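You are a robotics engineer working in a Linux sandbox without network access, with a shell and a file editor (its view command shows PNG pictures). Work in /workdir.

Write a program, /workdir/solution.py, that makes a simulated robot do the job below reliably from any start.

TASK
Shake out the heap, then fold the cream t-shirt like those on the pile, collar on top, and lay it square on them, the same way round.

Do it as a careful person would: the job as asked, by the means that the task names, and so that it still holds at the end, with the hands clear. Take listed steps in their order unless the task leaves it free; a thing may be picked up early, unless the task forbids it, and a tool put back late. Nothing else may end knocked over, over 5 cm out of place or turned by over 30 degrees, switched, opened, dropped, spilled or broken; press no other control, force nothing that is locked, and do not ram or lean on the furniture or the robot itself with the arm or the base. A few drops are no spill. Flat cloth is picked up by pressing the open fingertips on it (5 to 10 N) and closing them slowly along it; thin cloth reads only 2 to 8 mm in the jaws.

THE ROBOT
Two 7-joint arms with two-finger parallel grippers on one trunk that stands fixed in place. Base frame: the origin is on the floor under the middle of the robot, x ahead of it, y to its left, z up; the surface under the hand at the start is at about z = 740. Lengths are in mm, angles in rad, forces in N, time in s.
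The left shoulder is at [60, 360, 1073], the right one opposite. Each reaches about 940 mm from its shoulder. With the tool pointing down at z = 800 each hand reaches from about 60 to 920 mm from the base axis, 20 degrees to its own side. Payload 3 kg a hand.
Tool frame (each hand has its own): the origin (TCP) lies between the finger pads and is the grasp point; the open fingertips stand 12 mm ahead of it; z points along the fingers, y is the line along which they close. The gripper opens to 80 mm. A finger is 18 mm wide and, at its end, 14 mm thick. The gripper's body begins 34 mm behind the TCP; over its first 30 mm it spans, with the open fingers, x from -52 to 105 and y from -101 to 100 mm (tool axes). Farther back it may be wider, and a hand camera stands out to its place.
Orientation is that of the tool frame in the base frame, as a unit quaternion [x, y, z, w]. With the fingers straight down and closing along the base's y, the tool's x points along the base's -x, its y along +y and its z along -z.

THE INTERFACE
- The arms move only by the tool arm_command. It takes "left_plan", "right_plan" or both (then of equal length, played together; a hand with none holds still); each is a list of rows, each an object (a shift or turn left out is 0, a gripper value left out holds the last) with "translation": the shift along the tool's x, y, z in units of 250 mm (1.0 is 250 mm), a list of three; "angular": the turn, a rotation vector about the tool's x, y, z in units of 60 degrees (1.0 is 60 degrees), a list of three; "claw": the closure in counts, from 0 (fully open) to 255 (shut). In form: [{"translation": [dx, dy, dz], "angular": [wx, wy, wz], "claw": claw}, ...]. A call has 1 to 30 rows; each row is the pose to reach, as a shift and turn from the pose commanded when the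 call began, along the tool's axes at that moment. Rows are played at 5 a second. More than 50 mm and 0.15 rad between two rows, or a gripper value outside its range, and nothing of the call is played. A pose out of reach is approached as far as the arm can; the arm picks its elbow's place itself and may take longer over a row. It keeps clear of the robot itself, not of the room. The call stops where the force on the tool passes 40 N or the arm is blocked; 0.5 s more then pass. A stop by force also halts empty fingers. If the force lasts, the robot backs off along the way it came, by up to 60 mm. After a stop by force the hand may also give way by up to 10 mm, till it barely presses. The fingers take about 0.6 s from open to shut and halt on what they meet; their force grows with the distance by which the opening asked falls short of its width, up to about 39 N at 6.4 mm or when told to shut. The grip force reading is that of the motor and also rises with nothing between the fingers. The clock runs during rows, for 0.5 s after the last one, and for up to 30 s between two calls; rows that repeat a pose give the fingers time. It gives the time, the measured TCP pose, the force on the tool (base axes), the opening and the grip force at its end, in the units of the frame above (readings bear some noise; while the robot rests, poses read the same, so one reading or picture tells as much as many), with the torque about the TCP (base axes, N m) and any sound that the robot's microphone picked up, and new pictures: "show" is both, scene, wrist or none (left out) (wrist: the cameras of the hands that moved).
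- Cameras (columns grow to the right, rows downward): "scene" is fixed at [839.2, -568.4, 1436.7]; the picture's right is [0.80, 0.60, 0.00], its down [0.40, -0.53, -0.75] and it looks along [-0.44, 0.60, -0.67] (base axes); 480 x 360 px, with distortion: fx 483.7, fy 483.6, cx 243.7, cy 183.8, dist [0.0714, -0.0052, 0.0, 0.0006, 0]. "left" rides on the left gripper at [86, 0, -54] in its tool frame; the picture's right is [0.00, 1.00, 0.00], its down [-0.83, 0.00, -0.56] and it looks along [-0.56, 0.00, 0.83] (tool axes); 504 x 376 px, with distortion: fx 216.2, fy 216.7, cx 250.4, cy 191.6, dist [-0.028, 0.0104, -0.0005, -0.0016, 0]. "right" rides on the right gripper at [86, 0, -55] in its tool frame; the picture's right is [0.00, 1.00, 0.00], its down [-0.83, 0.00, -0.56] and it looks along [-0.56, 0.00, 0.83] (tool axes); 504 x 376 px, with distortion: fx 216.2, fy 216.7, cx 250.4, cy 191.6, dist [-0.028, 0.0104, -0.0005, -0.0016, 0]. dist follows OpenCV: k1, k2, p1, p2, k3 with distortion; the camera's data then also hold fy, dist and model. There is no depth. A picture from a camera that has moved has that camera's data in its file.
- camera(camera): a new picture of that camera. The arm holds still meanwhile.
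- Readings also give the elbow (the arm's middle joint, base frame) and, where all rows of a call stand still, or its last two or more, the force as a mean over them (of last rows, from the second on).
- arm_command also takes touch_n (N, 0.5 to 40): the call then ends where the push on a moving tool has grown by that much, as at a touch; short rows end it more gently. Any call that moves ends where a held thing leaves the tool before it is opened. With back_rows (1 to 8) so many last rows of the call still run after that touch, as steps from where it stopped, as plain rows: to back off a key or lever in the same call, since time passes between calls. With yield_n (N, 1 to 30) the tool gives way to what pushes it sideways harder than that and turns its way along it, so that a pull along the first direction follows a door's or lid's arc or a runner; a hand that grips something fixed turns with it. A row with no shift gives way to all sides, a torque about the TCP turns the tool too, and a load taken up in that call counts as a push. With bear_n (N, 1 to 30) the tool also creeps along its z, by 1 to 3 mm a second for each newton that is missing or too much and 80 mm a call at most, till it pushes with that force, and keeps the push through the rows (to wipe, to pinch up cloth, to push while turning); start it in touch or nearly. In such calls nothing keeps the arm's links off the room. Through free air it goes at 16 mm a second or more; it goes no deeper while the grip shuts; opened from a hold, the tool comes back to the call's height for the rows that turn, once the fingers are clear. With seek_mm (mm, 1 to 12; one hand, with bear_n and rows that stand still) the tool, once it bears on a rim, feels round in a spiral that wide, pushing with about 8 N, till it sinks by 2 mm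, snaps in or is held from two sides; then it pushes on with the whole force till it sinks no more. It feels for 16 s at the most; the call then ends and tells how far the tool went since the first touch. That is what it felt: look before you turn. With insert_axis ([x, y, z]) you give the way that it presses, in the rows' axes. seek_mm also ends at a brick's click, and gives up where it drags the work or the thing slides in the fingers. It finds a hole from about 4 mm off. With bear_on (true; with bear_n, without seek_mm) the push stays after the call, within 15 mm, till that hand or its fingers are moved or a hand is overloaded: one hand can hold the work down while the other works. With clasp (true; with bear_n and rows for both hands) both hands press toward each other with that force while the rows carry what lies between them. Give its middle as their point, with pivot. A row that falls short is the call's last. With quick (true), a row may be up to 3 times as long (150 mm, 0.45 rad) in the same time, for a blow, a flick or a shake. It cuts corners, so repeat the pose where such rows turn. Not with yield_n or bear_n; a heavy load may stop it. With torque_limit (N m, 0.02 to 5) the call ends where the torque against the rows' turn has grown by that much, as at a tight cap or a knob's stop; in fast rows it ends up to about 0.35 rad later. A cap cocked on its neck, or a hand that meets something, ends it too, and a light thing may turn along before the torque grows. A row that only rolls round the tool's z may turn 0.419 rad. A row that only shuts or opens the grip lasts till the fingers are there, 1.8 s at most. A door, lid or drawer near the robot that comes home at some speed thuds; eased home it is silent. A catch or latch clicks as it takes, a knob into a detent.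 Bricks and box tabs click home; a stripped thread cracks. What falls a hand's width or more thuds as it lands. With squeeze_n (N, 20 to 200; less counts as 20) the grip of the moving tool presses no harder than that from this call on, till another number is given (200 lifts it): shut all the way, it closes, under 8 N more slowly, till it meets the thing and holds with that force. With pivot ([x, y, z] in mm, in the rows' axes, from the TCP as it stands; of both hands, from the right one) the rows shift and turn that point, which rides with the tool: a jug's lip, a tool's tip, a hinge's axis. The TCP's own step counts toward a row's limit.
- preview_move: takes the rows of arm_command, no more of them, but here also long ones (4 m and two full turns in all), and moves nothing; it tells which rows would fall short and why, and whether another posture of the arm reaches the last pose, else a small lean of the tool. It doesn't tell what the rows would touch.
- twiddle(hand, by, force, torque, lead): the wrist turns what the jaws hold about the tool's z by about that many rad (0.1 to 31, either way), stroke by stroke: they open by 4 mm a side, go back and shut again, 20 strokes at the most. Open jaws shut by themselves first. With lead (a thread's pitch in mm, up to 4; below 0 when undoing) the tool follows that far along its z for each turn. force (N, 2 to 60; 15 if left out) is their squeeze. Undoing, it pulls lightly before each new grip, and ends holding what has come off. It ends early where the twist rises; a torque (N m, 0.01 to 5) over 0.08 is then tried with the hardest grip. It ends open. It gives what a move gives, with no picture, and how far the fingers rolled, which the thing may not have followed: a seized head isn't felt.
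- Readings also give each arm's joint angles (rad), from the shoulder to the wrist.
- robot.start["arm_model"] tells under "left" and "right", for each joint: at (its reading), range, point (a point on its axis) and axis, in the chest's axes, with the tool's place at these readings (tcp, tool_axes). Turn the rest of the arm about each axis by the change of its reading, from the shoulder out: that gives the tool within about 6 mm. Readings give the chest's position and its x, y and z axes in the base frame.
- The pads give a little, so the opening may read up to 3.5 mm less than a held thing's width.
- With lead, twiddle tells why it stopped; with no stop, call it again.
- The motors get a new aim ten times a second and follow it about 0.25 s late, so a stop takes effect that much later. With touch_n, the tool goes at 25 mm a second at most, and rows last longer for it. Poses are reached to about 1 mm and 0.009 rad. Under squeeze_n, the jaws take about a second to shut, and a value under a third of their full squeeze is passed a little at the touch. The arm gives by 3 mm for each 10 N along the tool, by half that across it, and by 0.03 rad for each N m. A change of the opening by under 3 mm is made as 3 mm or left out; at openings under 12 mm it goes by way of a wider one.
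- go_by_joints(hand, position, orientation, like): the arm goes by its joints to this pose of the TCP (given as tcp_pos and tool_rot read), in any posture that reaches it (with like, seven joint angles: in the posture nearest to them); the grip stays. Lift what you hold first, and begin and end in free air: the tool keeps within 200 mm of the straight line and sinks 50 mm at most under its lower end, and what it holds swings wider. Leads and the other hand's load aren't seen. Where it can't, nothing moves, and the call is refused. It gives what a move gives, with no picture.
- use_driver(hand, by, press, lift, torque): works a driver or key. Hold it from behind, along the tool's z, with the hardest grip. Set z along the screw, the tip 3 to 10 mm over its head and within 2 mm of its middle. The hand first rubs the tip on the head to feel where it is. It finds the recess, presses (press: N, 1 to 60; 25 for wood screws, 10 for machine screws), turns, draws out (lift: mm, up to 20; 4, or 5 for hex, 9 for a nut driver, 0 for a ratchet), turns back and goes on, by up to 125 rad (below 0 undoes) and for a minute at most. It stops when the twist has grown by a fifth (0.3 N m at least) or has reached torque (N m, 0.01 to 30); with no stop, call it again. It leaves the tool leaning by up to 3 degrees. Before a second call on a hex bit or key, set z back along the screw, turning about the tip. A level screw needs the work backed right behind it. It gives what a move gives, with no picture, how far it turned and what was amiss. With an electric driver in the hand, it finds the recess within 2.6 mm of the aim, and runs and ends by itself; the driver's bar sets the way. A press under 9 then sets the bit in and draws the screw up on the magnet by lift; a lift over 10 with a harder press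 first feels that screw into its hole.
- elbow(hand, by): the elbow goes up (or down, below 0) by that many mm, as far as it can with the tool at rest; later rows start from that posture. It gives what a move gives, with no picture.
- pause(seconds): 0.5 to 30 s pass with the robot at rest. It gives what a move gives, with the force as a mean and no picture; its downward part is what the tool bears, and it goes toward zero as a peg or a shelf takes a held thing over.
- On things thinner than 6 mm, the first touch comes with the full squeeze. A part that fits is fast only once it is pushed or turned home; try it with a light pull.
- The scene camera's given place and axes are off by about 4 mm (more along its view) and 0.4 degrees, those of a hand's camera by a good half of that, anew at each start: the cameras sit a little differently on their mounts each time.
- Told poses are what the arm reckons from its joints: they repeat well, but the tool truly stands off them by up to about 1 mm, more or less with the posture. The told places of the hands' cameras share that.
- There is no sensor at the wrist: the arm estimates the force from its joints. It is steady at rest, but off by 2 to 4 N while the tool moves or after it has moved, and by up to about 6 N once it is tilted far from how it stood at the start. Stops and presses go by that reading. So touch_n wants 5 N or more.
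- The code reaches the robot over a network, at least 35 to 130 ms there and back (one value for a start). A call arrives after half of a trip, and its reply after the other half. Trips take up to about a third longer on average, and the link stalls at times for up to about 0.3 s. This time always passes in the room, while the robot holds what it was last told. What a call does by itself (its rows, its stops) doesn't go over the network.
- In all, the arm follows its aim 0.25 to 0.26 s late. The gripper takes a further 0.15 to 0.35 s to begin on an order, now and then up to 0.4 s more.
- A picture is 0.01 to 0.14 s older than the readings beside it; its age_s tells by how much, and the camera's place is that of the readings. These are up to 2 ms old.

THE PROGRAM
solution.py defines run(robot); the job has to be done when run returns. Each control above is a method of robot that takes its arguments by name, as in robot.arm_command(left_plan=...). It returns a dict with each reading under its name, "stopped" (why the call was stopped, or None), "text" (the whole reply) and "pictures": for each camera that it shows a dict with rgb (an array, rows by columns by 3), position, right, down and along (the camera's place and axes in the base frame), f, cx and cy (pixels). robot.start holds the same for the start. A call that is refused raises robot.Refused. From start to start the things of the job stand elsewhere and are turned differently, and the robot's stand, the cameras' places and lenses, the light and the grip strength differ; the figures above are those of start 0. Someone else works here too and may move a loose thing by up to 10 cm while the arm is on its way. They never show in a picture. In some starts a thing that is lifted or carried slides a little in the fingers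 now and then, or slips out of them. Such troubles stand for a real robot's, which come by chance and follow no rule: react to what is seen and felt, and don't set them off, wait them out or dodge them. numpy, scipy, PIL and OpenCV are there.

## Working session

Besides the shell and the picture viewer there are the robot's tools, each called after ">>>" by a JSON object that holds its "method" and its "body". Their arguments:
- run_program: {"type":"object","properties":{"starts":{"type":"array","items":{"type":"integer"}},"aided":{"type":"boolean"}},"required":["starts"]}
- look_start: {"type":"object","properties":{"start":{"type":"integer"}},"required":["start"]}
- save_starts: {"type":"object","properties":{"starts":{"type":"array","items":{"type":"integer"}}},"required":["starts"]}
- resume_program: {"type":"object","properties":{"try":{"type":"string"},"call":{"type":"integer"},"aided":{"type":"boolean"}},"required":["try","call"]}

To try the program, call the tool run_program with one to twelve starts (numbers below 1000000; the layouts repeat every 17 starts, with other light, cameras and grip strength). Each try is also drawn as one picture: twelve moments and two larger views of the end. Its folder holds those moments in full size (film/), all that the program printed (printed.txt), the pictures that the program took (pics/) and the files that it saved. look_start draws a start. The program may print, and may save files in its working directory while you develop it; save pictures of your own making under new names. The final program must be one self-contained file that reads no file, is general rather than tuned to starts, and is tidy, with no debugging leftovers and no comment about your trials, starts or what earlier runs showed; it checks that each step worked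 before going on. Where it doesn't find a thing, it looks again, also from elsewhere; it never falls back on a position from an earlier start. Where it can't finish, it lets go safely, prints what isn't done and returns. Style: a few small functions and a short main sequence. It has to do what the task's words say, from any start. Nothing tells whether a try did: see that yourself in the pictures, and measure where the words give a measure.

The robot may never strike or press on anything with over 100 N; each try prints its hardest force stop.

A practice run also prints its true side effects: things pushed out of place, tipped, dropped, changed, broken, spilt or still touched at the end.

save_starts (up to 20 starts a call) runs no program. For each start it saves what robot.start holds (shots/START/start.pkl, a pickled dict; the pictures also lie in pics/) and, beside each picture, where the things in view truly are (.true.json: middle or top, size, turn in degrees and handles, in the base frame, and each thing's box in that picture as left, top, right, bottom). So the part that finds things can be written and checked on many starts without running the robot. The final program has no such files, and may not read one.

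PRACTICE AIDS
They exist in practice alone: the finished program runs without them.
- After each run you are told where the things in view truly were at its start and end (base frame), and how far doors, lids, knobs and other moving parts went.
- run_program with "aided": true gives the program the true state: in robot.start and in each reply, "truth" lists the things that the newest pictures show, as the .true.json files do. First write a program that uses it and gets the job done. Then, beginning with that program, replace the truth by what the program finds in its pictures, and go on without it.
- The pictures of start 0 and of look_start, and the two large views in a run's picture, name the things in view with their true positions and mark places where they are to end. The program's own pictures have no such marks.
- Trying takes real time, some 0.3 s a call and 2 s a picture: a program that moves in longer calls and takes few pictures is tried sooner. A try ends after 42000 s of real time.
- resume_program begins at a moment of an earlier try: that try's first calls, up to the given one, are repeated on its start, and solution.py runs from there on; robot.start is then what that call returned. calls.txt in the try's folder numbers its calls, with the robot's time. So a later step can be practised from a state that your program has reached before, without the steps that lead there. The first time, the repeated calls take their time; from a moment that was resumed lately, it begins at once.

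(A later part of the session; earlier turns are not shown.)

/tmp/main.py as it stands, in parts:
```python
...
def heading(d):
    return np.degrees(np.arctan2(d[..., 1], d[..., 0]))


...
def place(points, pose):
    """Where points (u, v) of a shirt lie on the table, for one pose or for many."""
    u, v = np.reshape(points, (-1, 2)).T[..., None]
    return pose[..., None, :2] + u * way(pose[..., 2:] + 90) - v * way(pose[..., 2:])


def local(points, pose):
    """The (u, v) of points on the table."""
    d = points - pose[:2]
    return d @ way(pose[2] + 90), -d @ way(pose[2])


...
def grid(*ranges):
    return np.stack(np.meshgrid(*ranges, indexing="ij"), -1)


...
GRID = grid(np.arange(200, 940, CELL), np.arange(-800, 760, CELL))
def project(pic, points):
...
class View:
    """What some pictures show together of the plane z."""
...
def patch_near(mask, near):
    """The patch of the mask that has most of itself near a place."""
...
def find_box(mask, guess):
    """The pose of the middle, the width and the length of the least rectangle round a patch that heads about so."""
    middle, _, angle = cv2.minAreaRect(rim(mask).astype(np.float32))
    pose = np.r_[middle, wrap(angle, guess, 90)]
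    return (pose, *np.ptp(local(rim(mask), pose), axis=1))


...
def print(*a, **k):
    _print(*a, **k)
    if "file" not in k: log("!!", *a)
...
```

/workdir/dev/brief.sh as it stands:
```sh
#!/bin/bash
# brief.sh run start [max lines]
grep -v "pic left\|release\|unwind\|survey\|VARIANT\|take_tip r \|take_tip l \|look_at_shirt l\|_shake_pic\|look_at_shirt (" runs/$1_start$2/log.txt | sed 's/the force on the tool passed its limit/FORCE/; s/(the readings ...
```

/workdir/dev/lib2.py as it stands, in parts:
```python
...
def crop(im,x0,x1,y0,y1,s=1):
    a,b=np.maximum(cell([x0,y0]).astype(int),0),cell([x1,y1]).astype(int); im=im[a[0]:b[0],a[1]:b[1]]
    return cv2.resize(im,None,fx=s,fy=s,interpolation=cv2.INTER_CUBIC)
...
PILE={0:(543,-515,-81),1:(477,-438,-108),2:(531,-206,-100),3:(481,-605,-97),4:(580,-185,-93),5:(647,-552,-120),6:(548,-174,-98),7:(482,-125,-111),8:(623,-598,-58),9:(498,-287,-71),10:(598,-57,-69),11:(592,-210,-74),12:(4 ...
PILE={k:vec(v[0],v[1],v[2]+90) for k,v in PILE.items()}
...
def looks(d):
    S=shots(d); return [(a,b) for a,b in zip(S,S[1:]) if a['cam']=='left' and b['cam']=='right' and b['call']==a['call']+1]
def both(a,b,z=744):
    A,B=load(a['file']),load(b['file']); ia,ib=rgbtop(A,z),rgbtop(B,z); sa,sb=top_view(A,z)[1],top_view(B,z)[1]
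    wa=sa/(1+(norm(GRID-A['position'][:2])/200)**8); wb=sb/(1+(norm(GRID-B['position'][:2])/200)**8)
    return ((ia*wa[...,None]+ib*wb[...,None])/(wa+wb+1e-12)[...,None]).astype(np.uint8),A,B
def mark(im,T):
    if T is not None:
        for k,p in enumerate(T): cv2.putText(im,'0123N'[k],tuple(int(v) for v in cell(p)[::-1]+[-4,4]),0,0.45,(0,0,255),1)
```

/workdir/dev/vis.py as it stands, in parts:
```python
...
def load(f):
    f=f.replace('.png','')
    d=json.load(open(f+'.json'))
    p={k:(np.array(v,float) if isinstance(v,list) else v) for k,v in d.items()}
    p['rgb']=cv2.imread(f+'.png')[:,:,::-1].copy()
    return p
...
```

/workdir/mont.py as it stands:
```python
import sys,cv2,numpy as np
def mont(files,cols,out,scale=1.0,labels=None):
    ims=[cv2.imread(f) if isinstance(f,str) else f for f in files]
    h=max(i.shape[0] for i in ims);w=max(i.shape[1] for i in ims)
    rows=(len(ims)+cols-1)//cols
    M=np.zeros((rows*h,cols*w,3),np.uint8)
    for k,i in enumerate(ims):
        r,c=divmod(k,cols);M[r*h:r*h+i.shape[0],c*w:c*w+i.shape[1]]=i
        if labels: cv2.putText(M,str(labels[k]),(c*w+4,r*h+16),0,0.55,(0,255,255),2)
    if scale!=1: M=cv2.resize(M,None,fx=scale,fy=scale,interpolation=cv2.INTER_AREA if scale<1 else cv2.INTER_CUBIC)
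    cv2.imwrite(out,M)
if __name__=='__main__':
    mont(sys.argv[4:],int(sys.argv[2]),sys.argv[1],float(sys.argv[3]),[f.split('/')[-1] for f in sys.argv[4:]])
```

```bash
cd /workdir; cat > dev/looksheet.py <<'E'
import sys
exec(open('/workdir/dev/lib2.py').read())
run=sys.argv[1]; cols=int(sys.argv[2]); ims=[];labs=[]
for n in sys.argv[3:]:
    d=f'runs/{run}_start{n}'; L=looks(d)[1:]
    for a,b in L[:cols]:
        im,A,B=both(a,b); mark(im,b['truth']); c=(A['position'][1]+B['position'][1])/2
        y0=max(c-380,-798); ims.append(cv2.resize(crop(im,200,920,y0,y0+760,1),(304,288))); labs.append(f"{n} c{a['call']} "+(a['hist'][-2].split('/')[0] if len(a['hist'])>1 else ''))
    while len(ims)%cols: ims.append(np.zeros((288,304,3),np.uint8)); labs.append('')
mont(ims,cols,'/tmp/a.png',1,labs)
E
python3 dev/looksheet.py 025 6 204 205 211 217 218 220
```

```text
(no output)
```

View /tmp/a.png

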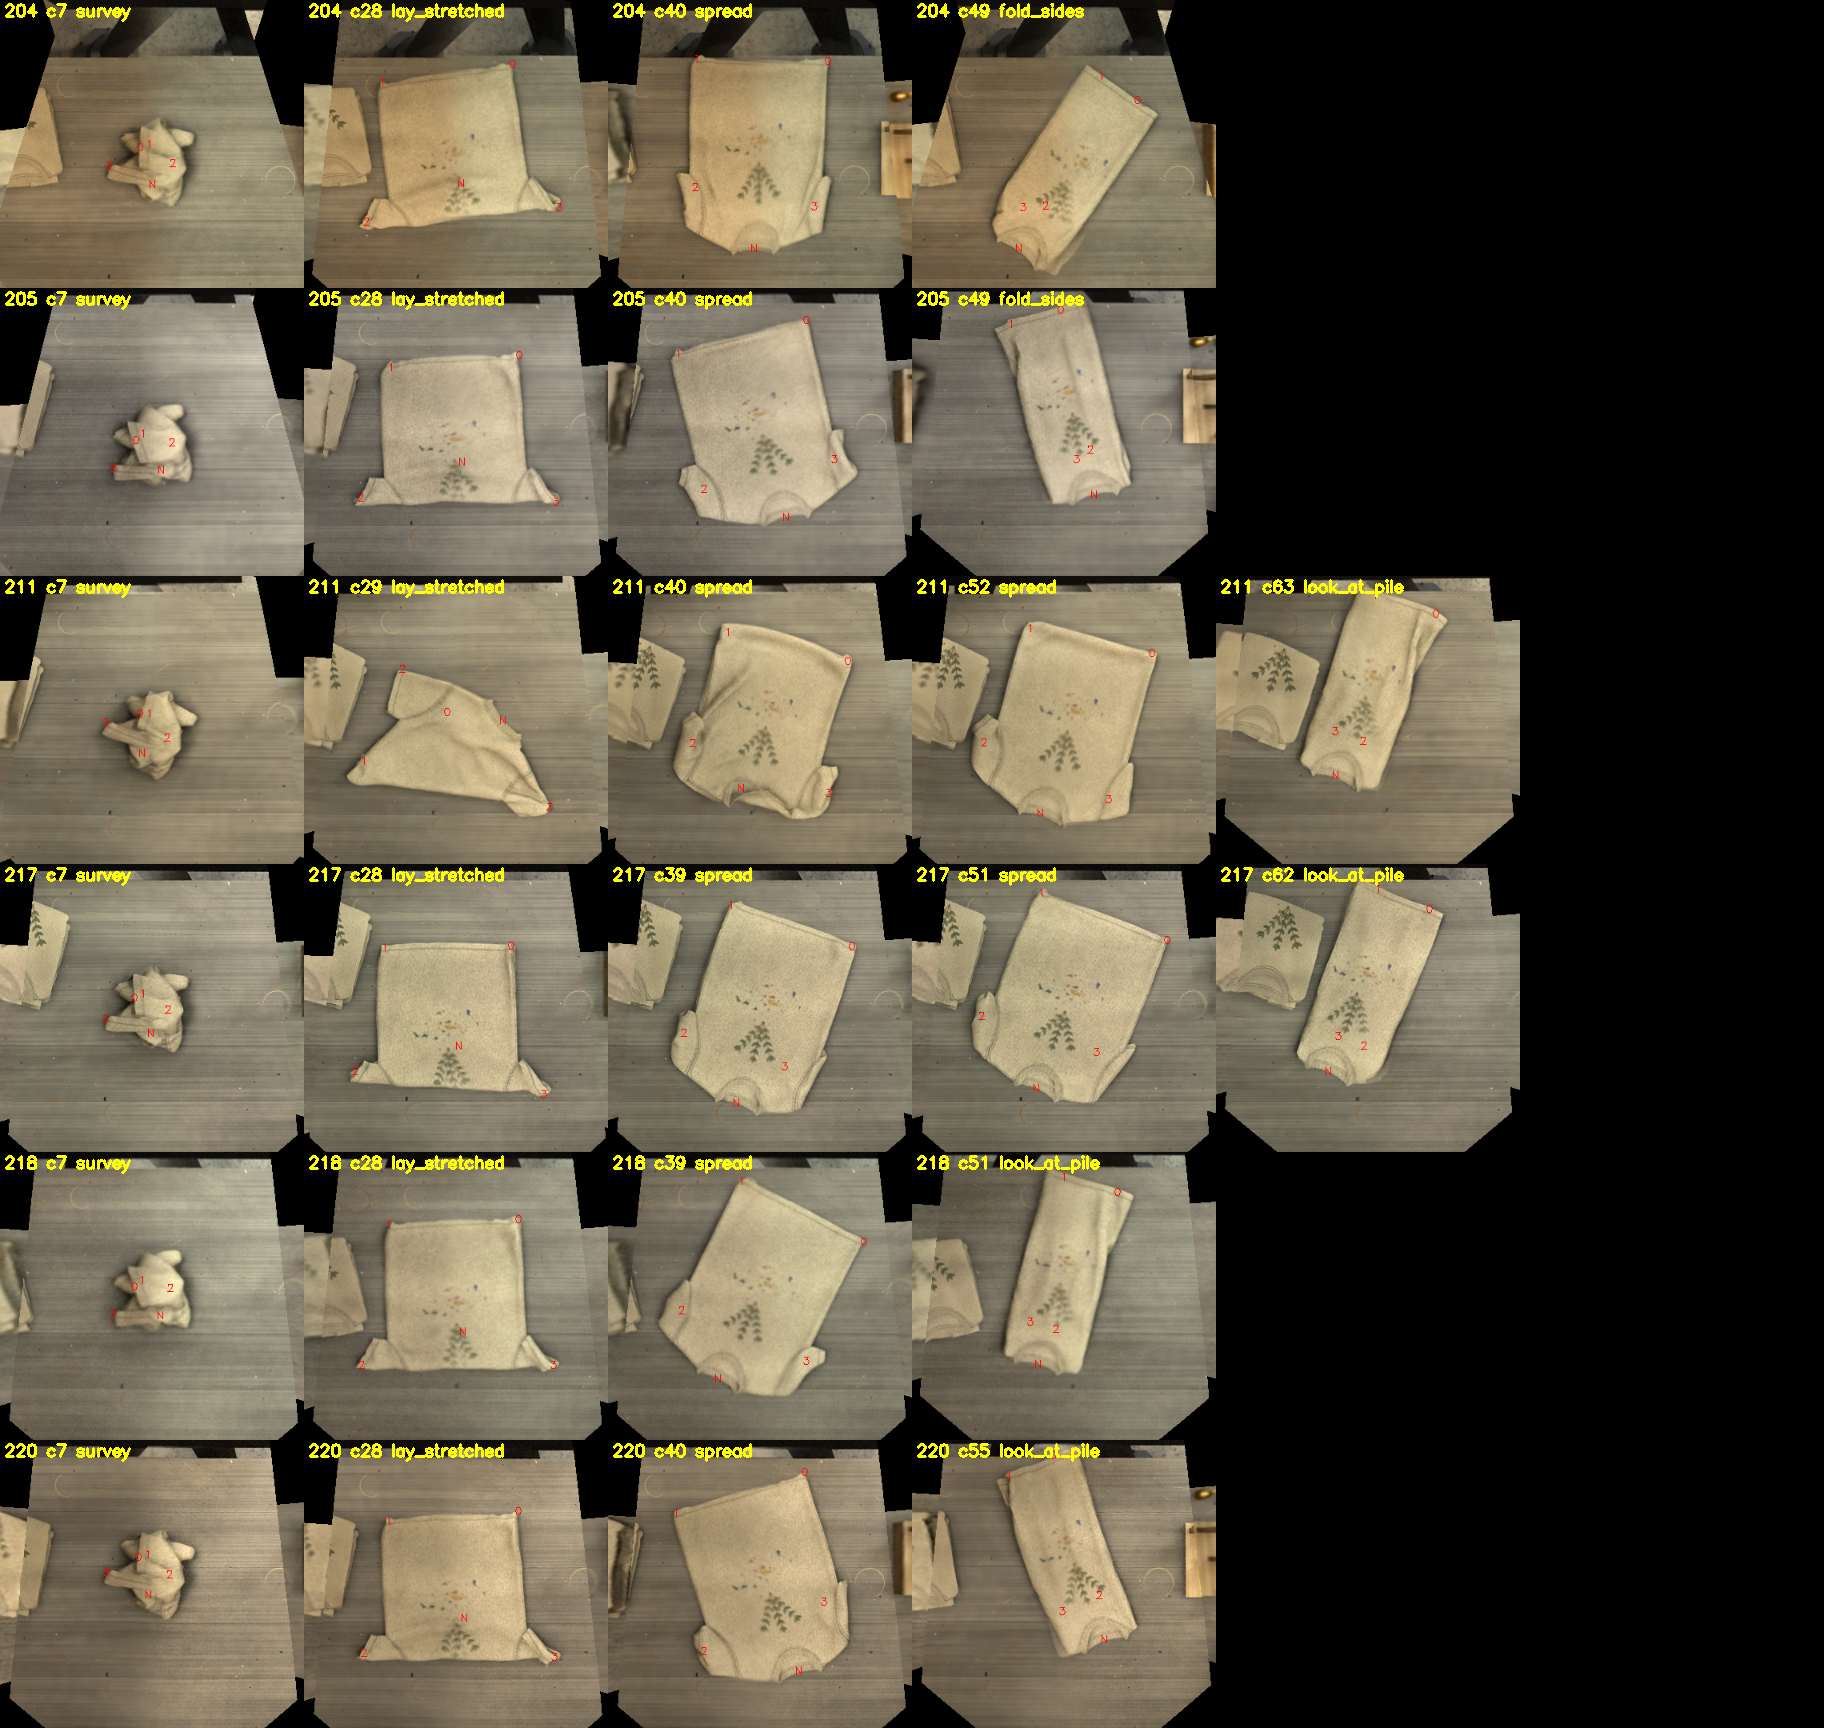

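```bash
cd /workdir; python3 dev/looksheet.py 025 7 206 207 209 212 214 216; for n in 207 209; do echo == $n; bash dev/brief.sh 025 $n | tail -n +5 | grep -v "pic scene\|plan_"; done
```

```text
== 207
   * find_hem ([965.4,-395.8,-27.2],21.3)
   * find_collar ([501.7,-321.7,189.5],12.7)
   * find_tip ([611.1,-393.0],100.7)
9 [13] open_up l [448,300,1121] w80.0 g0 f2 
11 [18] take_tip/pinch r [611,-389,755] w5.1 g6 f1 
12 [23] open_up/put_down l [450,300,1120] w80.0 g0 f0 r [560,-59,779] w5.1 g6 f3 
17 pic right [[457,-269,756],[554,-293,741],[604,-242,741],[548,-50,785],[672,-221,768],819.0]
   * find_hem ([841.4,-53.1,24.5],16.0)
   * find_collar ([704.5,-270.0,4.9],9.2)
   * find_tip ([560.1,-41.2],-76.2)
18 [31] open_up r [450,-371,1120] w78.0 g0 f2 
20 [37] take_tip/pinch l [561,-45,755] w7.0 g29 f2 
21 [42] open_up/shake_by_tip l [548,-128,1399] w6.2 g26 f6 r [451,-488,1120] w78.0 g0 f2 
24 [48] open_up/shake_by_tip l [531,71,1070] w6.2 g26 f3 
25 [50] open_up/shake_by_tip r [563,-307,1040] w78.0 g0 f3 
26 pic right [[476,28,757],[465,-147,752],[494,-33,741],[528,78,1085],[482,-4,887],1102.0]
   * find_tip ([458.3,-118.4],76.1)
28 [57] take_tip/pinch r [460,-114,755] w5.9 g18 f4 
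29 [61] open_up/lay_stretched l [403,-61,1170] w5.9 g24 f4 r [474,-464,1171] w5.1 g39 f2 
30 [64] open_up/lay_stretched l [393,-8,1170] w5.9 g24 f4 r [483,-517,1169] w5.1 g39 f4 
33 [69] open_up/lay_stretched l [672,22,775] w5.9 g25 f2 r [756,-452,776] w5.1 g39 f1 
38 pic right [[580,-290,742],[783,-469,745],[423,-351,745],[660,48,763],[489,-77,742],791.0]
   * find_hem ([911.5,-232.2,-5.3],7.0)
   * find_collar ([479.6,-68.1,143.4],2.6)
40 [81] spread/pinch l [629,-5,755] w2.3 g39 f6 r [448,-225,754] w2.7 g10 f9 
41 [86] spread l [352,18,1233] w2.3 g39 f3 r [326,-267,1234] w2.7 g10 f2 
44 [93] spread l [760,-16,772] w2.3 g40 f2 r [734,-303,770] w2.7 g10 f3 
49 pic right [[353,11,743],[385,-305,742],[647,-314,741],[714,69,752],[789,-166,742],776.0]
   * find_flat ([825.3,-159.2,-0.9],6.9)
51 [104] spread/pinch l [368,1,754] w3.5 g15 f8 r [366,-292,757] w2.3 g18 f6 
52 [108] spread l [670,-4,1278] w3.1 g15 f1 r [644,-299,1280] w2.3 g18 f3 
55 [117] spread l [371,23,771] w3.1 g14 f2 r [344,-275,772] w2.3 g18 f2 
61 pic right [[354,34,742],[367,-281,742],[619,-346,741],[691,0,741],[782,-209,742],770.0]
   * find_flat ([798.6,-213.7,-12.3],4.3)
63 [130] fold_sides/pinch l [379,-20,755] w42.5 g0 f6 r [775,-105,755] w42.9 g0 f2 stopped in row 3 (left hand): FORCE at 51 N 
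!! Setback: a move ended early: stopped in row 3 (left hand): FORCE at 51 N 
68 pic right [[354,34,742],[367,-280,742],[619,-346,741],[691,0,741],[784,-204,742],770.0]
   * find_hem ([809.8,-184.1,-6.3],4.9)
   * find_collar ([757.4,-316.0,329.6],5.8)
   * find_tip ([723.5,1.5],-99.6)
69 [140] open_up r [450,-329,1120] w79.2 g0 f2 
71 [146] take_tip/pinch l [722,-3,756] w4.7 g11 f6 
72 [150] open_up/shake_by_tip l [545,-128,1396] w4.7 g10 f5 r [450,-488,1120] w79.2 g0 f1 
75 [156] open_up/shake_by_tip l [530,72,1070] w4.7 g10 f4 
76 [159] open_up/shake_by_tip r [563,-308,1039] w79.2 g0 f2 
77 pic right [[540,51,742],[504,-61,741],[547,-145,748],[550,67,1040],[596,45,864],1079.0]
   * find_tip ([541.3,-136.8],107.5)
79 [166] take_tip/pinch r [540,-133,756] w8.2 g18 f5 
80 [169] open_up/lay_stretched l [403,-61,1170] w4.7 g10 f3 r [474,-463,1168] w7.8 g18 f1 
81 [172] open_up/lay_stretched l [398,-33,1170] w4.7 g10 f6 r [479,-490,1168] w7.4 g16 f5 stopped in row 3 (right hand): the force on the tool changed
84 [177] open_up/lay_stretched l [675,-2,774] w4.7 g10 f4 r [753,-425,779] w7.4 g16 f2 
90 pic right [[425,-207,742],[584,-491,742],[779,-411,754],[664,-12,741],[674,-204,742],786.0]
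   * find_hem ([913.2,-117.7,30.3],4.3)
91 [188] spread/pinch l [438,-216,790] w35.5 g0 f3 r [587,-487,793] w48.4 g0 f1 stopped in row 11 (right hand): FORCE at 57 N 
!! Setback: a move ended early: stopped in row 11 (right hand): FORCE at 57 N 
!! time limit of the harness
== 209
   * find_hem ([983.1,-111.1,-3.0],21.4)
   * find_collar ([536.7,-236.8,214.5],12.0)
   * find_tip ([663.1,-255.4],119.9)
9 [11] open_up r [449,-586,1119] w80.1 g0 f2 
11 [20] take_tip/pinch l [660,-253,758] w4.4 g22 f2 
12 [26] open_up/shake_by_tip l [543,-25,1397] w3.7 g21 f3 r [450,-387,1121] w80.1 g0 f1 
15 [32] open_up/shake_by_tip l [530,170,1069] w3.7 g21 f2 
16 [34] open_up/shake_by_tip r [563,-207,1041] w80.1 g0 f2 
17 pic right [[439,24,748],[532,26,741],[574,-77,741],[537,161,1055],[575,154,839],1084.0]
   * find_tip ([567.5,-73.8],117.0)
19 [40] take_tip/pinch r [566,-70,754] w5.9 g9 f4 
20 [44] open_up/lay_stretched l [443,60,1170] w3.7 g22 f1 r [478,-348,1170] w5.3 g22 f1 
21 [46] open_up/lay_stretched l [439,114,1170] w3.7 g21 f2 r [483,-403,1169] w5.3 g21 f3 
24 [52] open_up/lay_stretched l [719,117,776] w3.7 g21 f1 r [762,-359,776] w5.3 g22 f2 
29 pic right [[403,-12,748],[443,-315,745],[768,-366,748],[729,119,741],[651,-120,742],774.0]
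   * find_hem ([870.1,-74.3,11.3],5.2)
   * find_collar ([436.9,-283.5,214.1],5.1)
   * find_tip ([404.6,-97.2],4.1)
30 [59] open_up r [450,-427,1121] w78.1 g0 f2 
32 [65] take_tip/pinch l [409,-98,756] w6.6 g6 f8 
33 [72] open_up/shake_by_tip l [547,-29,1398] w4.8 g22 f3 r [450,-388,1120] w78.1 g0 f0 
36 [78] open_up/shake_by_tip l [531,172,1071] w4.6 g22 f1 
37 [80] open_up/shake_by_tip r [563,-207,1039] w78.1 g0 f2 
38 pic right [[579,190,981],[574,191,856],[547,34,746],[464,-6,741],[494,69,742],1083.0]
   * find_tip ([549.5,-37.9],96.2)
40 [85] take_tip/pinch r [549,-34,755] w6.6 g8 f2 
41 [89] open_up/lay_stretched l [444,60,1171] w4.4 g22 f1 r [480,-350,1168] w6.6 g8 f1 
42 [93] open_up/lay_stretched l [437,112,1170] w4.6 g22 f7 r [484,-400,1168] w6.4 g7 f7 stopped in row 4 (left hand): the force on the tool changed by
45 [98] open_up/lay_stretched l [719,118,776] w4.4 g22 f3 r [762,-358,777] w6.4 g7 f3 
50 pic right [[659,86,742],[580,0,742],[736,-342,749],[518,-97,741],[659,-317,742],779.0]
   * find_hem ([1001.9,-90.8,15.9],13.2)
   * find_collar ([537.0,-84.6,166.4],6.3)
   * find_tip ([727.1,118.7],-125.7)
51 [105] open_up r [450,-300,1120] w78.1 g0 f1 
53 [110] take_tip/pinch l [724,115,755] w6.6 g7 f2 
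54 [115] open_up/shake_by_tip l [548,-31,1398] w6.2 g6 f3 r [450,-388,1120] w78.1 g0 f1 
57 [121] open_up/shake_by_tip l [529,171,1070] w6.2 g6 f1 
58 [123] open_up/shake_by_tip r [563,-207,1040] w78.1 g0 f2 
59 pic right [[536,154,1001],[548,107,888],[516,44,748],[530,203,741],[578,14,742],1090.0]
   * find_tip ([586.3,0.3],102.0)
61 [129] take_tip/pinch r [586,4,755] w5.3 g4 f3 
62 [133] open_up/lay_stretched l [444,59,1170] w5.9 g6 f1 r [481,-350,1169] w5.3 g3 f2 
63 [136] open_up/lay_stretched l [438,115,1170] w5.1 g21 f4 r [483,-403,1170] w3.3 g22 f5 
66 [141] open_up/lay_stretched l [718,121,775] w5.1 g22 f1 r [763,-359,777] w3.3 g22 f1 
73 pic right [[674,93,753],[535,59,744],[552,-308,749],[529,-159,741],[739,-343,742],772.0]
   * find_hem ([908.8,118.1,36.6],13.7)
   * find_collar ([774.0,-88.7,0.8],7.3)
   * find_tip ([539.5,-153.5],-13.2)
74 [153] open_up r [450,-483,1120] w80.1 g0 f0 
76 [160] take_tip/pinch l [544,-154,755] w4.4 g5 f2 
77 [164] open_up/shake_by_tip l [548,-27,1400] w4.4 g4 f3 r [451,-388,1120] w80.1 g0 f1 
80 [170] open_up/shake_by_tip l [531,171,1069] w4.4 g4 f2 
81 [172] open_up/shake_by_tip r [563,-207,1040] w80.1 g0 f2 
82 pic right [[561,158,744],[495,176,777],[557,129,901],[533,174,1061],[463,184,812],1073.0]
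   * find_tip ([550.5,88.6],88.3)
84 [178] take_tip/pinch r [551,92,755] w0.0 g17 f2 
!! Setback: a hand does not hold the shirt
87 [186] let_go/put_down l [560,2,777] w4.4 g4 f1 r [448,-329,1120] w31.9 g0 f2 
!! time limit of the harness
```

View /tmp/a.png

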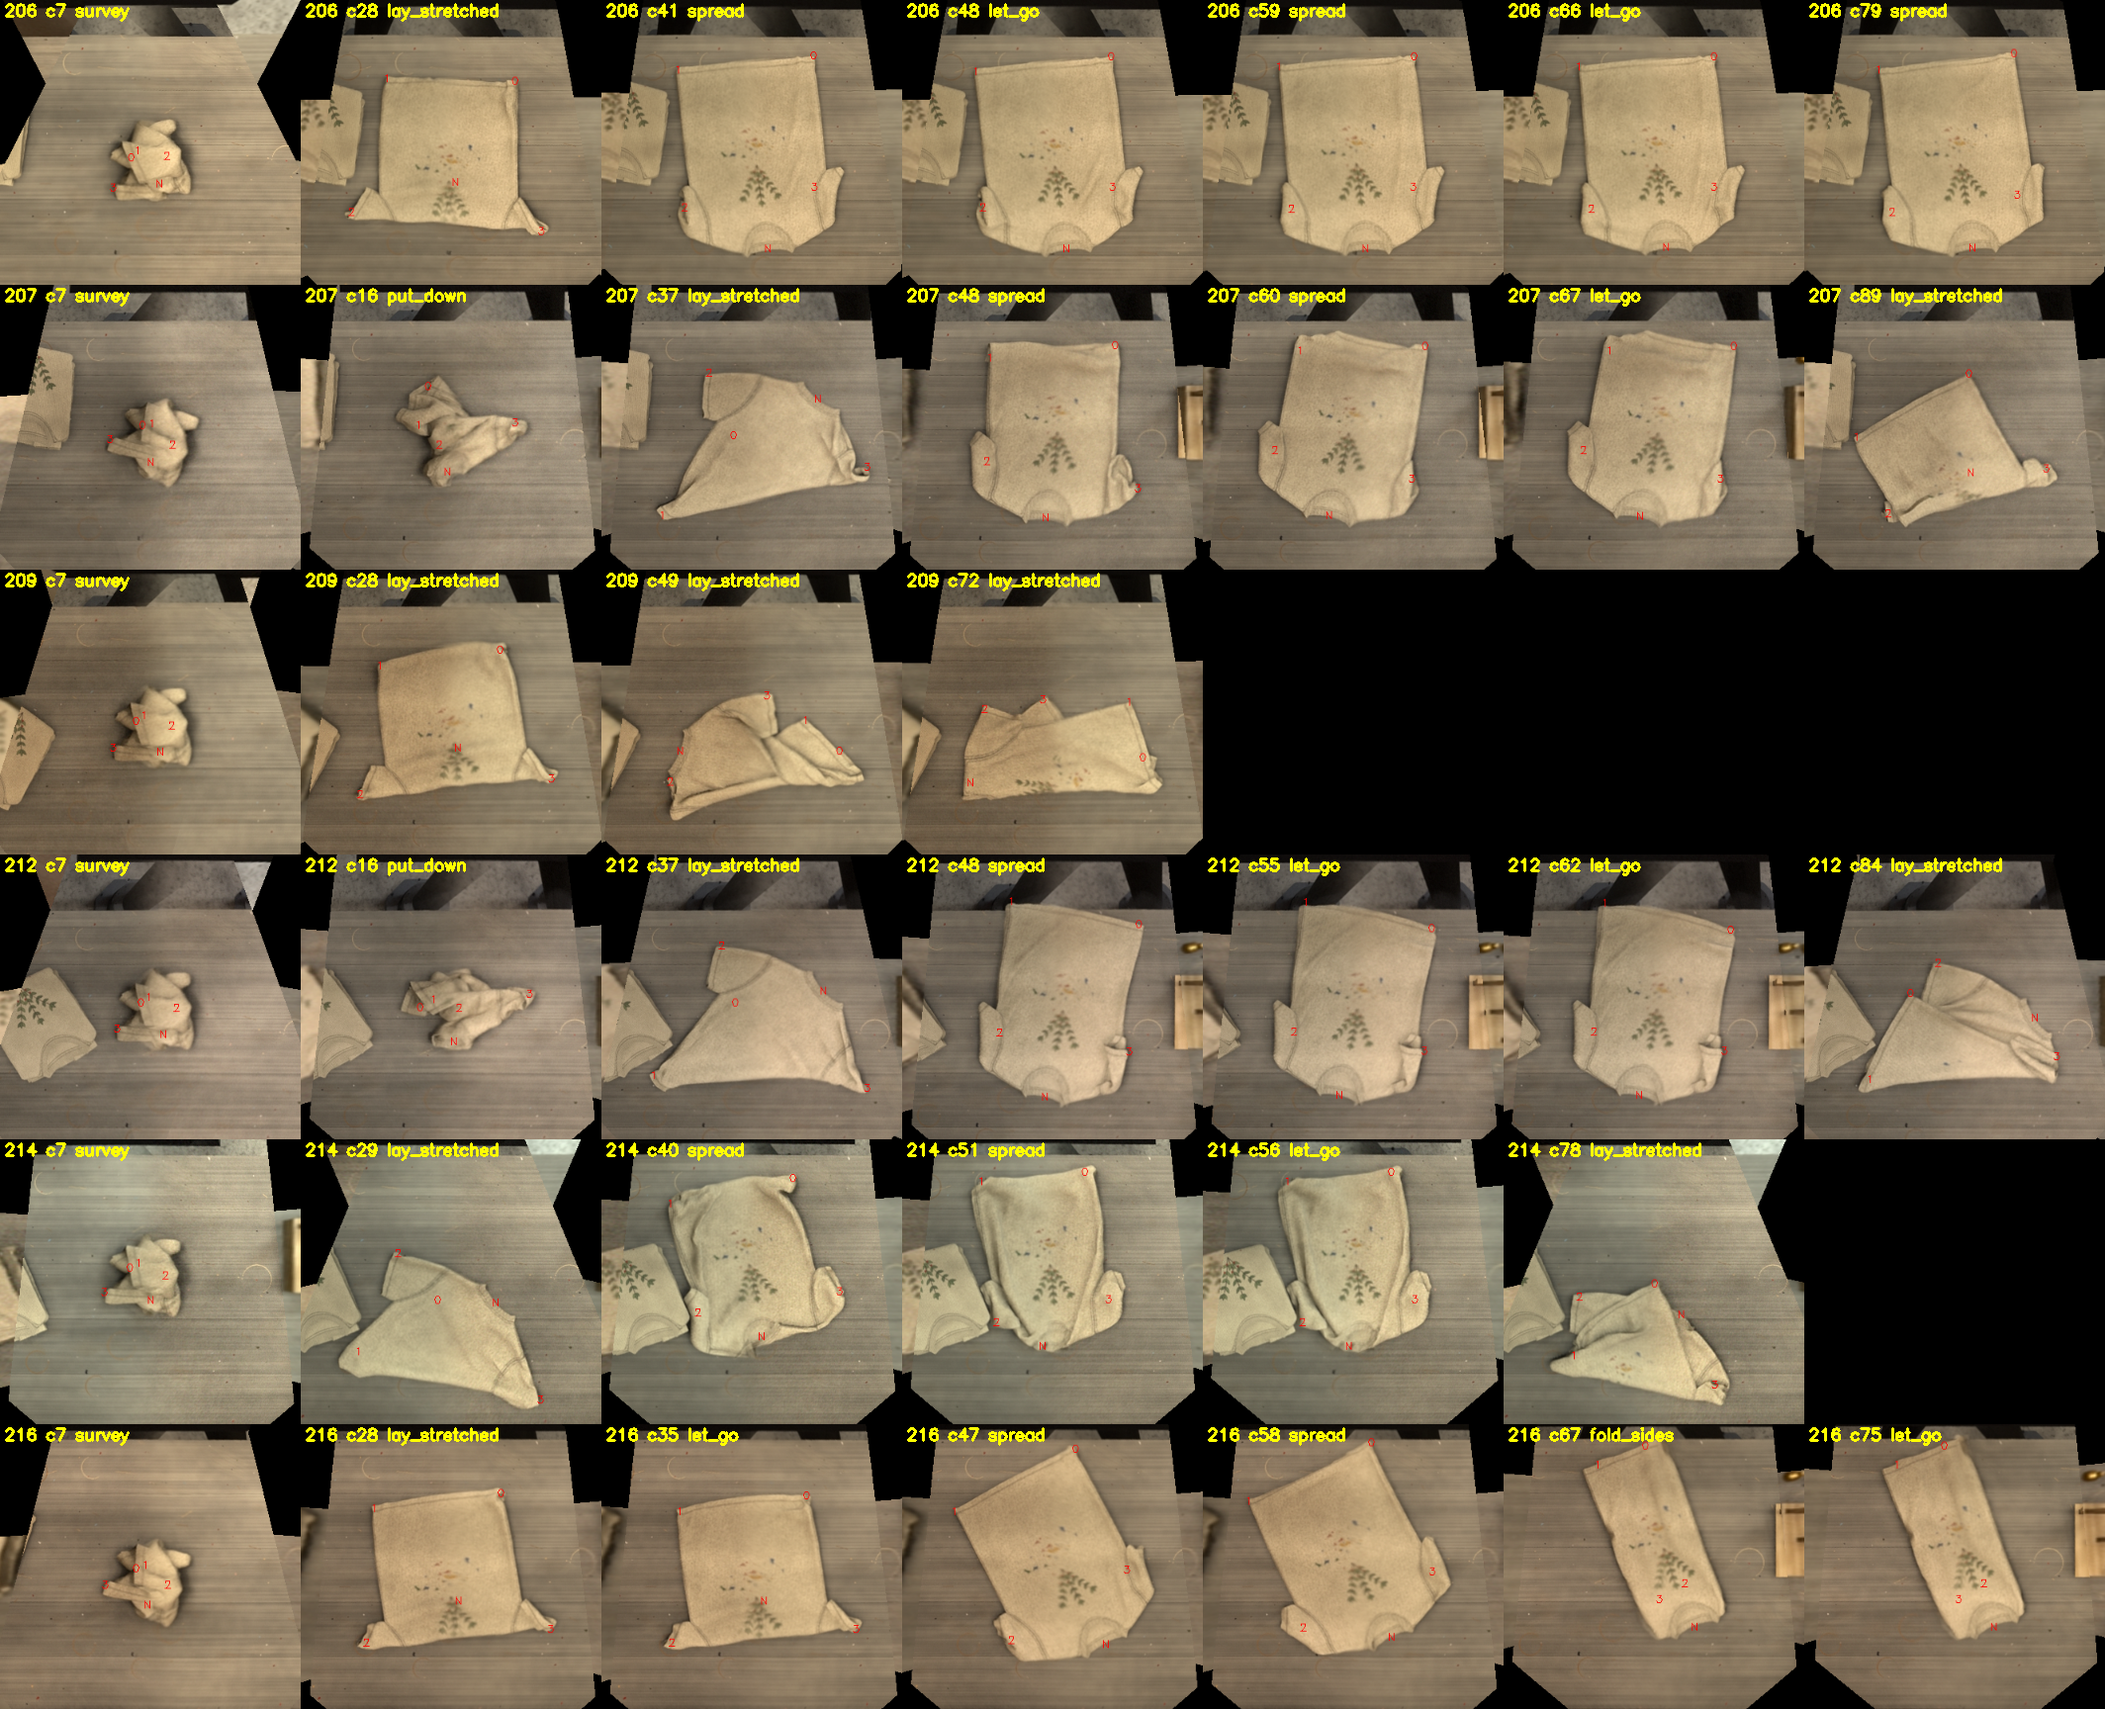

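```bash
cd /workdir; for n in 212 214; do echo == $n; bash dev/brief.sh 025 $n | tail -n +18 | grep -v "plan_stretch\|shake_by_tip"; done; echo; grep -h "pinch" runs/025_start*/log.txt | grep -v "take_tip" | grep -v " g0 .* g0 " | cut -c1-140 | sed 's/shake_out.//'
```

```text
== 212
23 pic scene [[495,-199,1061],[509,-252,894],[511,-136,946],[553,-145,1423],[458,-182,1194],1435.0]
26 pic right [[463,-75,756],[488,-246,742],[524,-97,741],[541,48,1099],[456,43,868],1107.0]
   * find_tip ([485.8,-226.0],84.5)
28 [53] take_tip/pinch r [486,-222,755] w4.6 g5 f3 
29 [57] open_up/lay_stretched l [474,-50,1170] w4.8 g23 f4 r [473,-459,1170] w4.6 g4 f2 
30 [60] open_up/lay_stretched l [474,5,1170] w4.8 g23 f6 r [474,-514,1170] w4.6 g4 f4 
32 pic scene [[492,-293,984],[475,-517,1154],[457,-324,859],[464,43,1188],[451,-75,985],1199.0]
33 [66] open_up/lay_stretched l [754,-16,776] w4.8 g23 f2 r [754,-494,776] w4.6 g4 f2 
38 pic right [[575,-302,742],[759,-508,742],[430,-335,746],[791,32,756],[544,-79,742],771.0]
   * find_hem ([928.1,-275.8,-11.5],7.4)
   * find_collar ([537.9,-69.3,132.9],2.5)
40 [78] spread/pinch l [695,-31,755] w3.0 g22 f6 r [477,-218,755] w2.5 g9 f5 
   * plan_flat [814.0,-206.8,-5.0]
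41 [82] spread l [351,-21,1231] w3.0 g23 f4 r [325,-310,1234] w2.5 g8 f1 
43 pic scene [[311,8,812],[281,-311,796],[355,-304,1121],[316,55,1159],[299,-161,1191],1247.0]
44 [89] spread l [762,-55,774] w3.0 g23 f3 r [736,-344,774] w2.5 g9 f3 
49 pic right [[376,29,742],[318,-293,738],[651,-324,741],[699,5,759],[812,-210,742],774.0]
   * find_flat ([824.7,-193.5,-7.7],5.5)
51 [101] spread/pinch l [396,20,755] w2.8 g10 f10 r [346,-284,756] w0.0 g3 f11 
!! Setback: a hand does not hold the shirt
56 pic right [[387,25,742],[320,-294,733],[648,-323,741],[697,6,759],[809,-210,742],773.0]
   * find_hem ([809.4,-229.8,-12.4],4.7)
!! Setback: a hand does not hold the shirt
63 pic right [[391,23,742],[322,-296,736],[648,-323,741],[697,6,759],[809,-210,742],773.0]
   * find_hem ([815.1,-208.8,-9.1],5.0)
   * find_collar ([827.9,-105.7,4.3],5.4)
   * find_tip ([778.7,-37.3],-138.7)
64 [119] open_up r [450,-367,1120] w77.7 g0 f1 
66 [128] take_tip/pinch l [775,-35,757] w3.0 g23 f3 
69 pic scene [[474,-193,1014],[554,-224,885],[561,-172,989],[490,-184,1349],[519,-135,1243],1415.0]
72 pic right [[458,-76,742],[556,-224,742],[547,-93,741],[479,25,1020],[504,58,906],1085.0]
   * find_tip ([554.3,-240.9],108.4)
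74 [148] take_tip/pinch r [554,-237,755] w4.6 g23 f2 
75 [152] open_up/lay_stretched l [475,-50,1170] w2.8 g23 f4 r [473,-460,1169] w4.4 g23 f1 
76 [155] open_up/lay_stretched l [473,5,1170] w2.8 g23 f5 r [474,-514,1170] w4.4 g22 f4 
78 pic scene [[438,-361,981],[476,-494,1173],[535,-296,884],[453,10,1117],[483,-56,1015],1189.0]
79 [160] open_up/lay_stretched l [754,-14,775] w2.8 g23 f3 r [755,-494,776] w4.4 g23 f0 
85 pic right [[551,-371,743],[769,-473,752],[475,-301,741],[710,-1,749],[612,-58,743],784.0]
   * find_hem ([952.1,-348.6,-14.2],9.9)
   * find_collar ([611.0,-45.2,126.0],2.9)
   * find_tip ([488.3,-301.1],27.2)
86 [170] open_up r [449,-631,1120] w77.5 g0 f2 
88 [177] take_tip/pinch l [492,-299,756] w2.8 g23 f4 
!! time limit of the harness
== 214
20 [45] open_up/lay_stretched l [546,527,1170] w4.6 g9 f1 r [474,125,1166] w6.4 g17 f2 
21 [48] open_up/lay_stretched l [555,582,1169] w4.6 g9 f4 r [466,70,1171] w6.4 g18 f3 
23 pic scene [[547,281,971],[476,103,1144],[457,183,891],[563,596,1165],[538,429,977],1191.0]
24 [53] open_up/lay_stretched l [829,515,776] w4.6 g8 f1 r [745,41,777] w6.4 g18 f1 
30 pic right [[606,269,741],[736,69,749],[488,168,750],[858,528,756],[613,415,742],780.0]
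   * find_hem ([991.5,198.6,-14.7],7.3)
   * find_collar ([607.7,428.6,131.1],2.1)
32 [69] spread/pinch l [763,474,755] w2.6 g17 f7 r [544,284,755] w2.6 g18 f9 
   * plan_flat [756.0,277.2,10.0]
33 [74] spread l [261,339,1234] w2.6 g16 f2 r [311,50,1231] w2.3 g18 f1 
35 pic scene [[233,345,795],[278,22,793],[340,50,1113],[193,371,1144],[248,189,1191],1240.0]
36 [80] spread l [663,408,771] w2.6 g17 f1 r [717,120,772] w2.3 g18 f1 
41 pic right [[298,338,742],[362,28,745],[639,98,741],[584,456,741],[698,259,755],784.0]
   * find_flat ([768.5,296.4,13.9],8.5)
43 [92] spread/pinch l [310,328,760] w2.0 g12 f11 r [381,42,755] w6.4 g7 f8 
   * plan_flat [756.0,277.2,10.0]
44 [96] spread l [573,394,1280] w2.0 g12 f1 r [625,101,1280] w6.4 g6 f1 
46 pic scene [[547,364,1246],[619,96,1260],[748,108,963],[633,378,897],[670,204,846],1292.0]
47 [105] spread l [279,346,772] w1.7 g11 f1 r [330,50,772] w5.8 g4 f1 
52 pic right [[283,316,745],[307,54,742],[663,92,744],[605,376,741],[723,209,754],783.0]
   * find_flat ([768.2,224.2,6.5],8.2)
!! Setback: an edge of the shirt is not where it should be
57 pic right [[283,316,745],[307,54,742],[663,92,744],[605,376,741],[723,209,754],783.0]
   * find_hem ([766.8,244.0,5.1],6.9)
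   * find_collar ([504.6,53.4,274.1],6.6)
   * find_tip ([575.6,402.1],-81.9)
58 [118] open_up r [450,-300,1120] w80.0 g0 f1 
60 [124] take_tip/pinch l [577,398,756] w5.2 g17 f7 
63 pic scene [[620,161,1088],[507,229,912],[558,210,959],[558,200,1384],[575,134,1189],1410.0]
67 pic right [[584,422,749],[505,261,741],[553,262,741],[535,403,1049],[576,373,849],1081.0]
   * find_tip ([475.8,227.7],72.7)
69 [144] take_tip/pinch r [477,232,756] w7.8 g12 f2 
70 [147] open_up/lay_stretched l [547,528,1170] w4.3 g41 f2 r [474,124,1169] w7.2 g21 f3 
71 [150] open_up/lay_stretched l [552,557,1170] w4.3 g42 f6 r [467,94,1170] w7.0 g20 f6 stopped in row 3 (right hand): the force on the tool changed b
73 pic scene [[549,318,948],[483,130,1144],[555,129,973],[547,523,1149],[575,374,1003],1186.0]
74 [155] open_up/lay_stretched l [825,494,778] w4.3 g41 f2 r [748,64,776] w7.0 g20 f2 
79 pic right [[564,303,745],[747,98,754],[598,113,741],[821,454,751],[642,368,743],778.0]
   * find_hem ([1017.9,271.8,-0.4],10.3)
   * find_collar ([647.5,387.7,142.7],5.6)
   * find_tip ([577.9,300.7],-18.4)
80 [164] open_up r [449,-300,1120] w78.3 g0 f1 
82 [170] take_tip/pinch l [581,300,755] w4.3 g14 f1 
85 pic scene [[559,228,1394],[622,216,1099],[479,209,848],[563,227,1027],[559,197,893],1404.0]
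88 pic right [[539,428,1059],[549,464,759],[478,212,741],[542,287,747],[557,203,741],1073.0]
   * find_tip ([515.5,173.2],78.8)
!! time limit of the harness

31 [62] spread/pinch l [379, -65, 754] w1.9 g16 f10 r [427, -368, 755] w3.1 g23 f2 
43 [91] fold_sides/pinch l [377, 8, 756] w4.3 g23 f9 r [788, -4, 757] w4.0 g23 f7 
52 [111] lay_single/pinch r [625, -129, 776] w48.8 g0 f1 
53 [119] lay_single/pinch r [626, -130, 755] w4.3 g6 f7 
31 [65] spread/pinch l [388, 66, 755] w2.6 g20 f10 r [413, -241, 755] w3.1 g31 f7 
43 [104] fold_sides/pinch l [720, 123, 755] w3.7 g31 f8 r [314, 21, 755] w3.7 g11 f6 
52 [123] lay_single/pinch r [492, 32, 775] w49.7 g0 f1 
53 [132] lay_single/pinch r [495, 32, 755] w5.1 g5 f8 
31 [61] spread/pinch l [425, 282, 755] w2.6 g6 f9 r [416, -24, 755] w2.6 g12 f7 
44 [88] spread/pinch l [763, 294, 755] w2.4 g10 f7 r [793, -6, 758] w0.0 g20 f6 
51 [100] spread/pinch l [367, 260, 757] w2.7 g11 f4 r [393, -47, 755] w2.0 g9 f10 
62 [123] spread/pinch l [758, 293, 756] w2.6 g12 f6 r [793, 5, 758] w0.0 g3 f6 
69 [134] spread/pinch l [363, 260, 755] w2.6 g17 f13 r [386, -45, 755] w2.0 g10 f14 
82 [163] spread/pinch l [752, 309, 755] w2.6 g10 f6 r [806, 20, 764] w0.0 g21 f0 
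89 [174] spread/pinch l [360, 260, 755] w3.1 g10 f9 r [396, -45, 754] w2.0 g8 f9 
40 [81] spread/pinch l [629, -5, 755] w2.3 g39 f6 r [448, -225, 754] w2.7 g10 f9 
51 [104] spread/pinch l [368, 1, 754] w3.5 g15 f8 r [366, -292, 757] w2.3 g18 f6 
32 [71] spread/pinch l [710, 408, 754] w2.6 g14 f10 r [489, 215, 755] w2.2 g18 f9 
43 [94] spread/pinch l [424, 395, 759] w3.7 g12 f3 r [338, 114, 757] w3.3 g32 f5 
55 [128] fold_sides/pinch l [344, 160, 756] w4.6 g32 f8 r [734, 49, 756] w3.7 g10 f8 
66 [160] lay_on_pile/pinch l [514, 212, 756] w6.4 g10 f8 r [460, 60, 758] w7.0 g12 f8 
40 [78] spread/pinch l [695, -31, 755] w3.0 g22 f6 r [477, -218, 755] w2.5 g9 f5 
51 [101] spread/pinch l [396, 20, 755] w2.8 g10 f10 r [346, -284, 756] w0.0 g3 f11 
58 [111] spread/pinch l [400, 18, 754] w2.8 g14 f12 r [350, -287, 756] w0.0 g0 f8 
32 [69] spread/pinch l [763, 474, 755] w2.6 g17 f7 r [544, 284, 755] w2.6 g18 f9 
43 [92] spread/pinch l [310, 328, 760] w2.0 g12 f11 r [381, 42, 755] w6.4 g7 f8 
31 [62] spread/pinch l [387, 17, 756] w2.0 g14 f8 r [426, -274, 756] w0.0 g0 f2 
38 [73] spread/pinch l [401, 35, 755] w3.4 g14 f8 r [432, -271, 757] w1.7 g37 f7 
50 [101] spread/pinch l [636, 136, 755] w2.5 g20 f7 r [778, -120, 755] w2.3 g24 f8 
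61 [131] fold_sides/pinch l [668, 78, 755] w4.2 g37 f8 r [296, -102, 755] w4.2 g14 f8 
70 [152] lay_single/pinch r [494, 15, 775] w49.1 g0 f2 
71 [154] lay_single/pinch r [494, 16, 761] w0.0 g28 f2 
31 [63] spread/pinch l [419, 262, 755] w1.8 g38 f3 r [422, -31, 754] w2.1 g12 f11 
42 [88] spread/pinch l [789, 231, 756] w3.2 g36 f7 r [705, -49, 755] w2.3 g12 f6 
54 [118] fold_sides/pinch l [310, 125, 755] w4.5 g10 f9 r [700, -19, 754] w3.6 g38 f9 
65 [150] lay_on_pile/pinch l [534, 118, 756] w6.9 g20 f9 r [475, -32, 757] w4.7 g38 f7 
31 [59] spread/pinch l [383, 166, 754] w1.8 g24 f7 r [402, -141, 755] w3.0 g12 f12 
42 [90] fold_sides/pinch l [310, 103, 755] w4.2 g9 f8 r [689, -79, 755] w3.3 g38 f7 
54 [123] lay_on_pile/pinch l [527, 71, 757] w7.2 g20 f8 r [480, -85, 756] w4.5 g39 f8 
31 [63] spread/pinch l [408, 68, 754] w4.0 g9 f7 r [417, -238, 754] w2.6 g8 f5 
43 [92] fold_sides/pinch l [730, 149, 754] w3.6 g24 f7 r [328, 30, 755] w4.1 g25 f9 
58 [131] lay_on_pile/pinch l [459, 100, 757] w2.9 g6 f7 r [511, -53, 756] w7.5 g8 f8 
```

```bash
cd /workdir; python3 - <<'E'
exec(open('dev/lib2.py').read())
ims=[];labs=[]
for d,c in (('025_start204',49),('025_start205',49),('025_start211',63),('025_start216',67),('025_start217',62),('025_start218',51),('025_start220',55),('023_start177',None)):
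    L=looks('runs/'+d); a,b=[x for x in L if x[0]['call']==c][0] if c else [x for x in L if x[0]['call']<66][-1]
    A,B=load(a['file']),load(b['file']); V=View([A,B]); T=b['truth']
    mid=(T[4,:2]+(T[0,:2]+T[1,:2])/2)/2; 
    p=PILE[int(d.split('start')[1])%17]
    m=patch_near(V.cloth&(abs(local(GRID,np.r_[mid,heading(T[4,:2]-mid)])[0])<150),mid)
    pose,w,l=find_box(m,heading(T[4,:2]-mid))
    UV=grid(np.arange(-270,270,1.),np.arange(-160,160,1.)); P=place(UV[...,::-1].reshape(-1,2)*[-1,1],pose).reshape(540,320,2)
    for pic in (A,B):
        im=cv2.remap(pic['rgb'],project(pic,np.dstack([P,np.full(P.shape[:2],746)])),None,cv2.INTER_CUBIC)[...,::-1]
        im=np.clip((im-np.percentile(im,5))*(230/(np.percentile(im,99)-np.percentile(im,5))),0,255).astype(np.uint8).copy()
        for k,t in enumerate(T):
            u,v=local(t[:2],pose); cv2.putText(im,'0123N'[k],(int(160-u)-4,int(270+v)+4),0,.5,(0,0,255),1)
        ims.append(im); labs.append(f'{d[-3:]} {w:.0f}x{l:.0f}')
    print(d,[(np.round(local(t[:2],pose)).tolist(),int(t[2])) for t in T])
mont(ims,6,'/tmp/a.png',1,labs)
E
```

```text
025_start204 [([47.0, 242.0], 742), ([-61.0, 242.0], 742), ([4.0, -105.0], 746), ([-40.0, -140.0], 751), ([6.0, -230.0], 742)]
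025_start205 [([52.0, 233.0], 742), ([-78.0, 234.0], 742), ([24.0, -123.0], 741), ([-15.0, -136.0], 744), ([-1.0, -232.0], 742)]
025_start211 [([90.0, 236.0], 742), ([-69.0, 227.0], 745), ([27.0, -124.0], 746), ([-46.0, -126.0], 741), ([-8.0, -229.0], 742)]
025_start216 [([58.0, 233.0], 743), ([-71.0, 230.0], 742), ([30.0, -126.0], 744), ([-44.0, -143.0], 746), ([16.0, -238.0], 742)]
025_start217 [([81.0, 236.0], 742), ([-56.0, 236.0], 748), ([52.0, -142.0], 746), ([-16.0, -143.0], 741), ([-9.0, -234.0], 742)]
025_start218 [([78.0, 235.0], 742), ([-62.0, 232.0], 741), ([27.0, -138.0], 750), ([-39.0, -139.0], 741), ([8.0, -235.0], 742)]
025_start220 [([48.0, 243.0], 742), ([-76.0, 230.0], 742), ([45.0, -125.0], 741), ([-56.0, -134.0], 748), ([20.0, -232.0], 742)]
023_start177 [([48.0, 235.0], 742), ([-81.0, 224.0], 742), ([22.0, -125.0], 745), ([-38.0, -134.0], 741), ([-15.0, -222.0], 742)]
```

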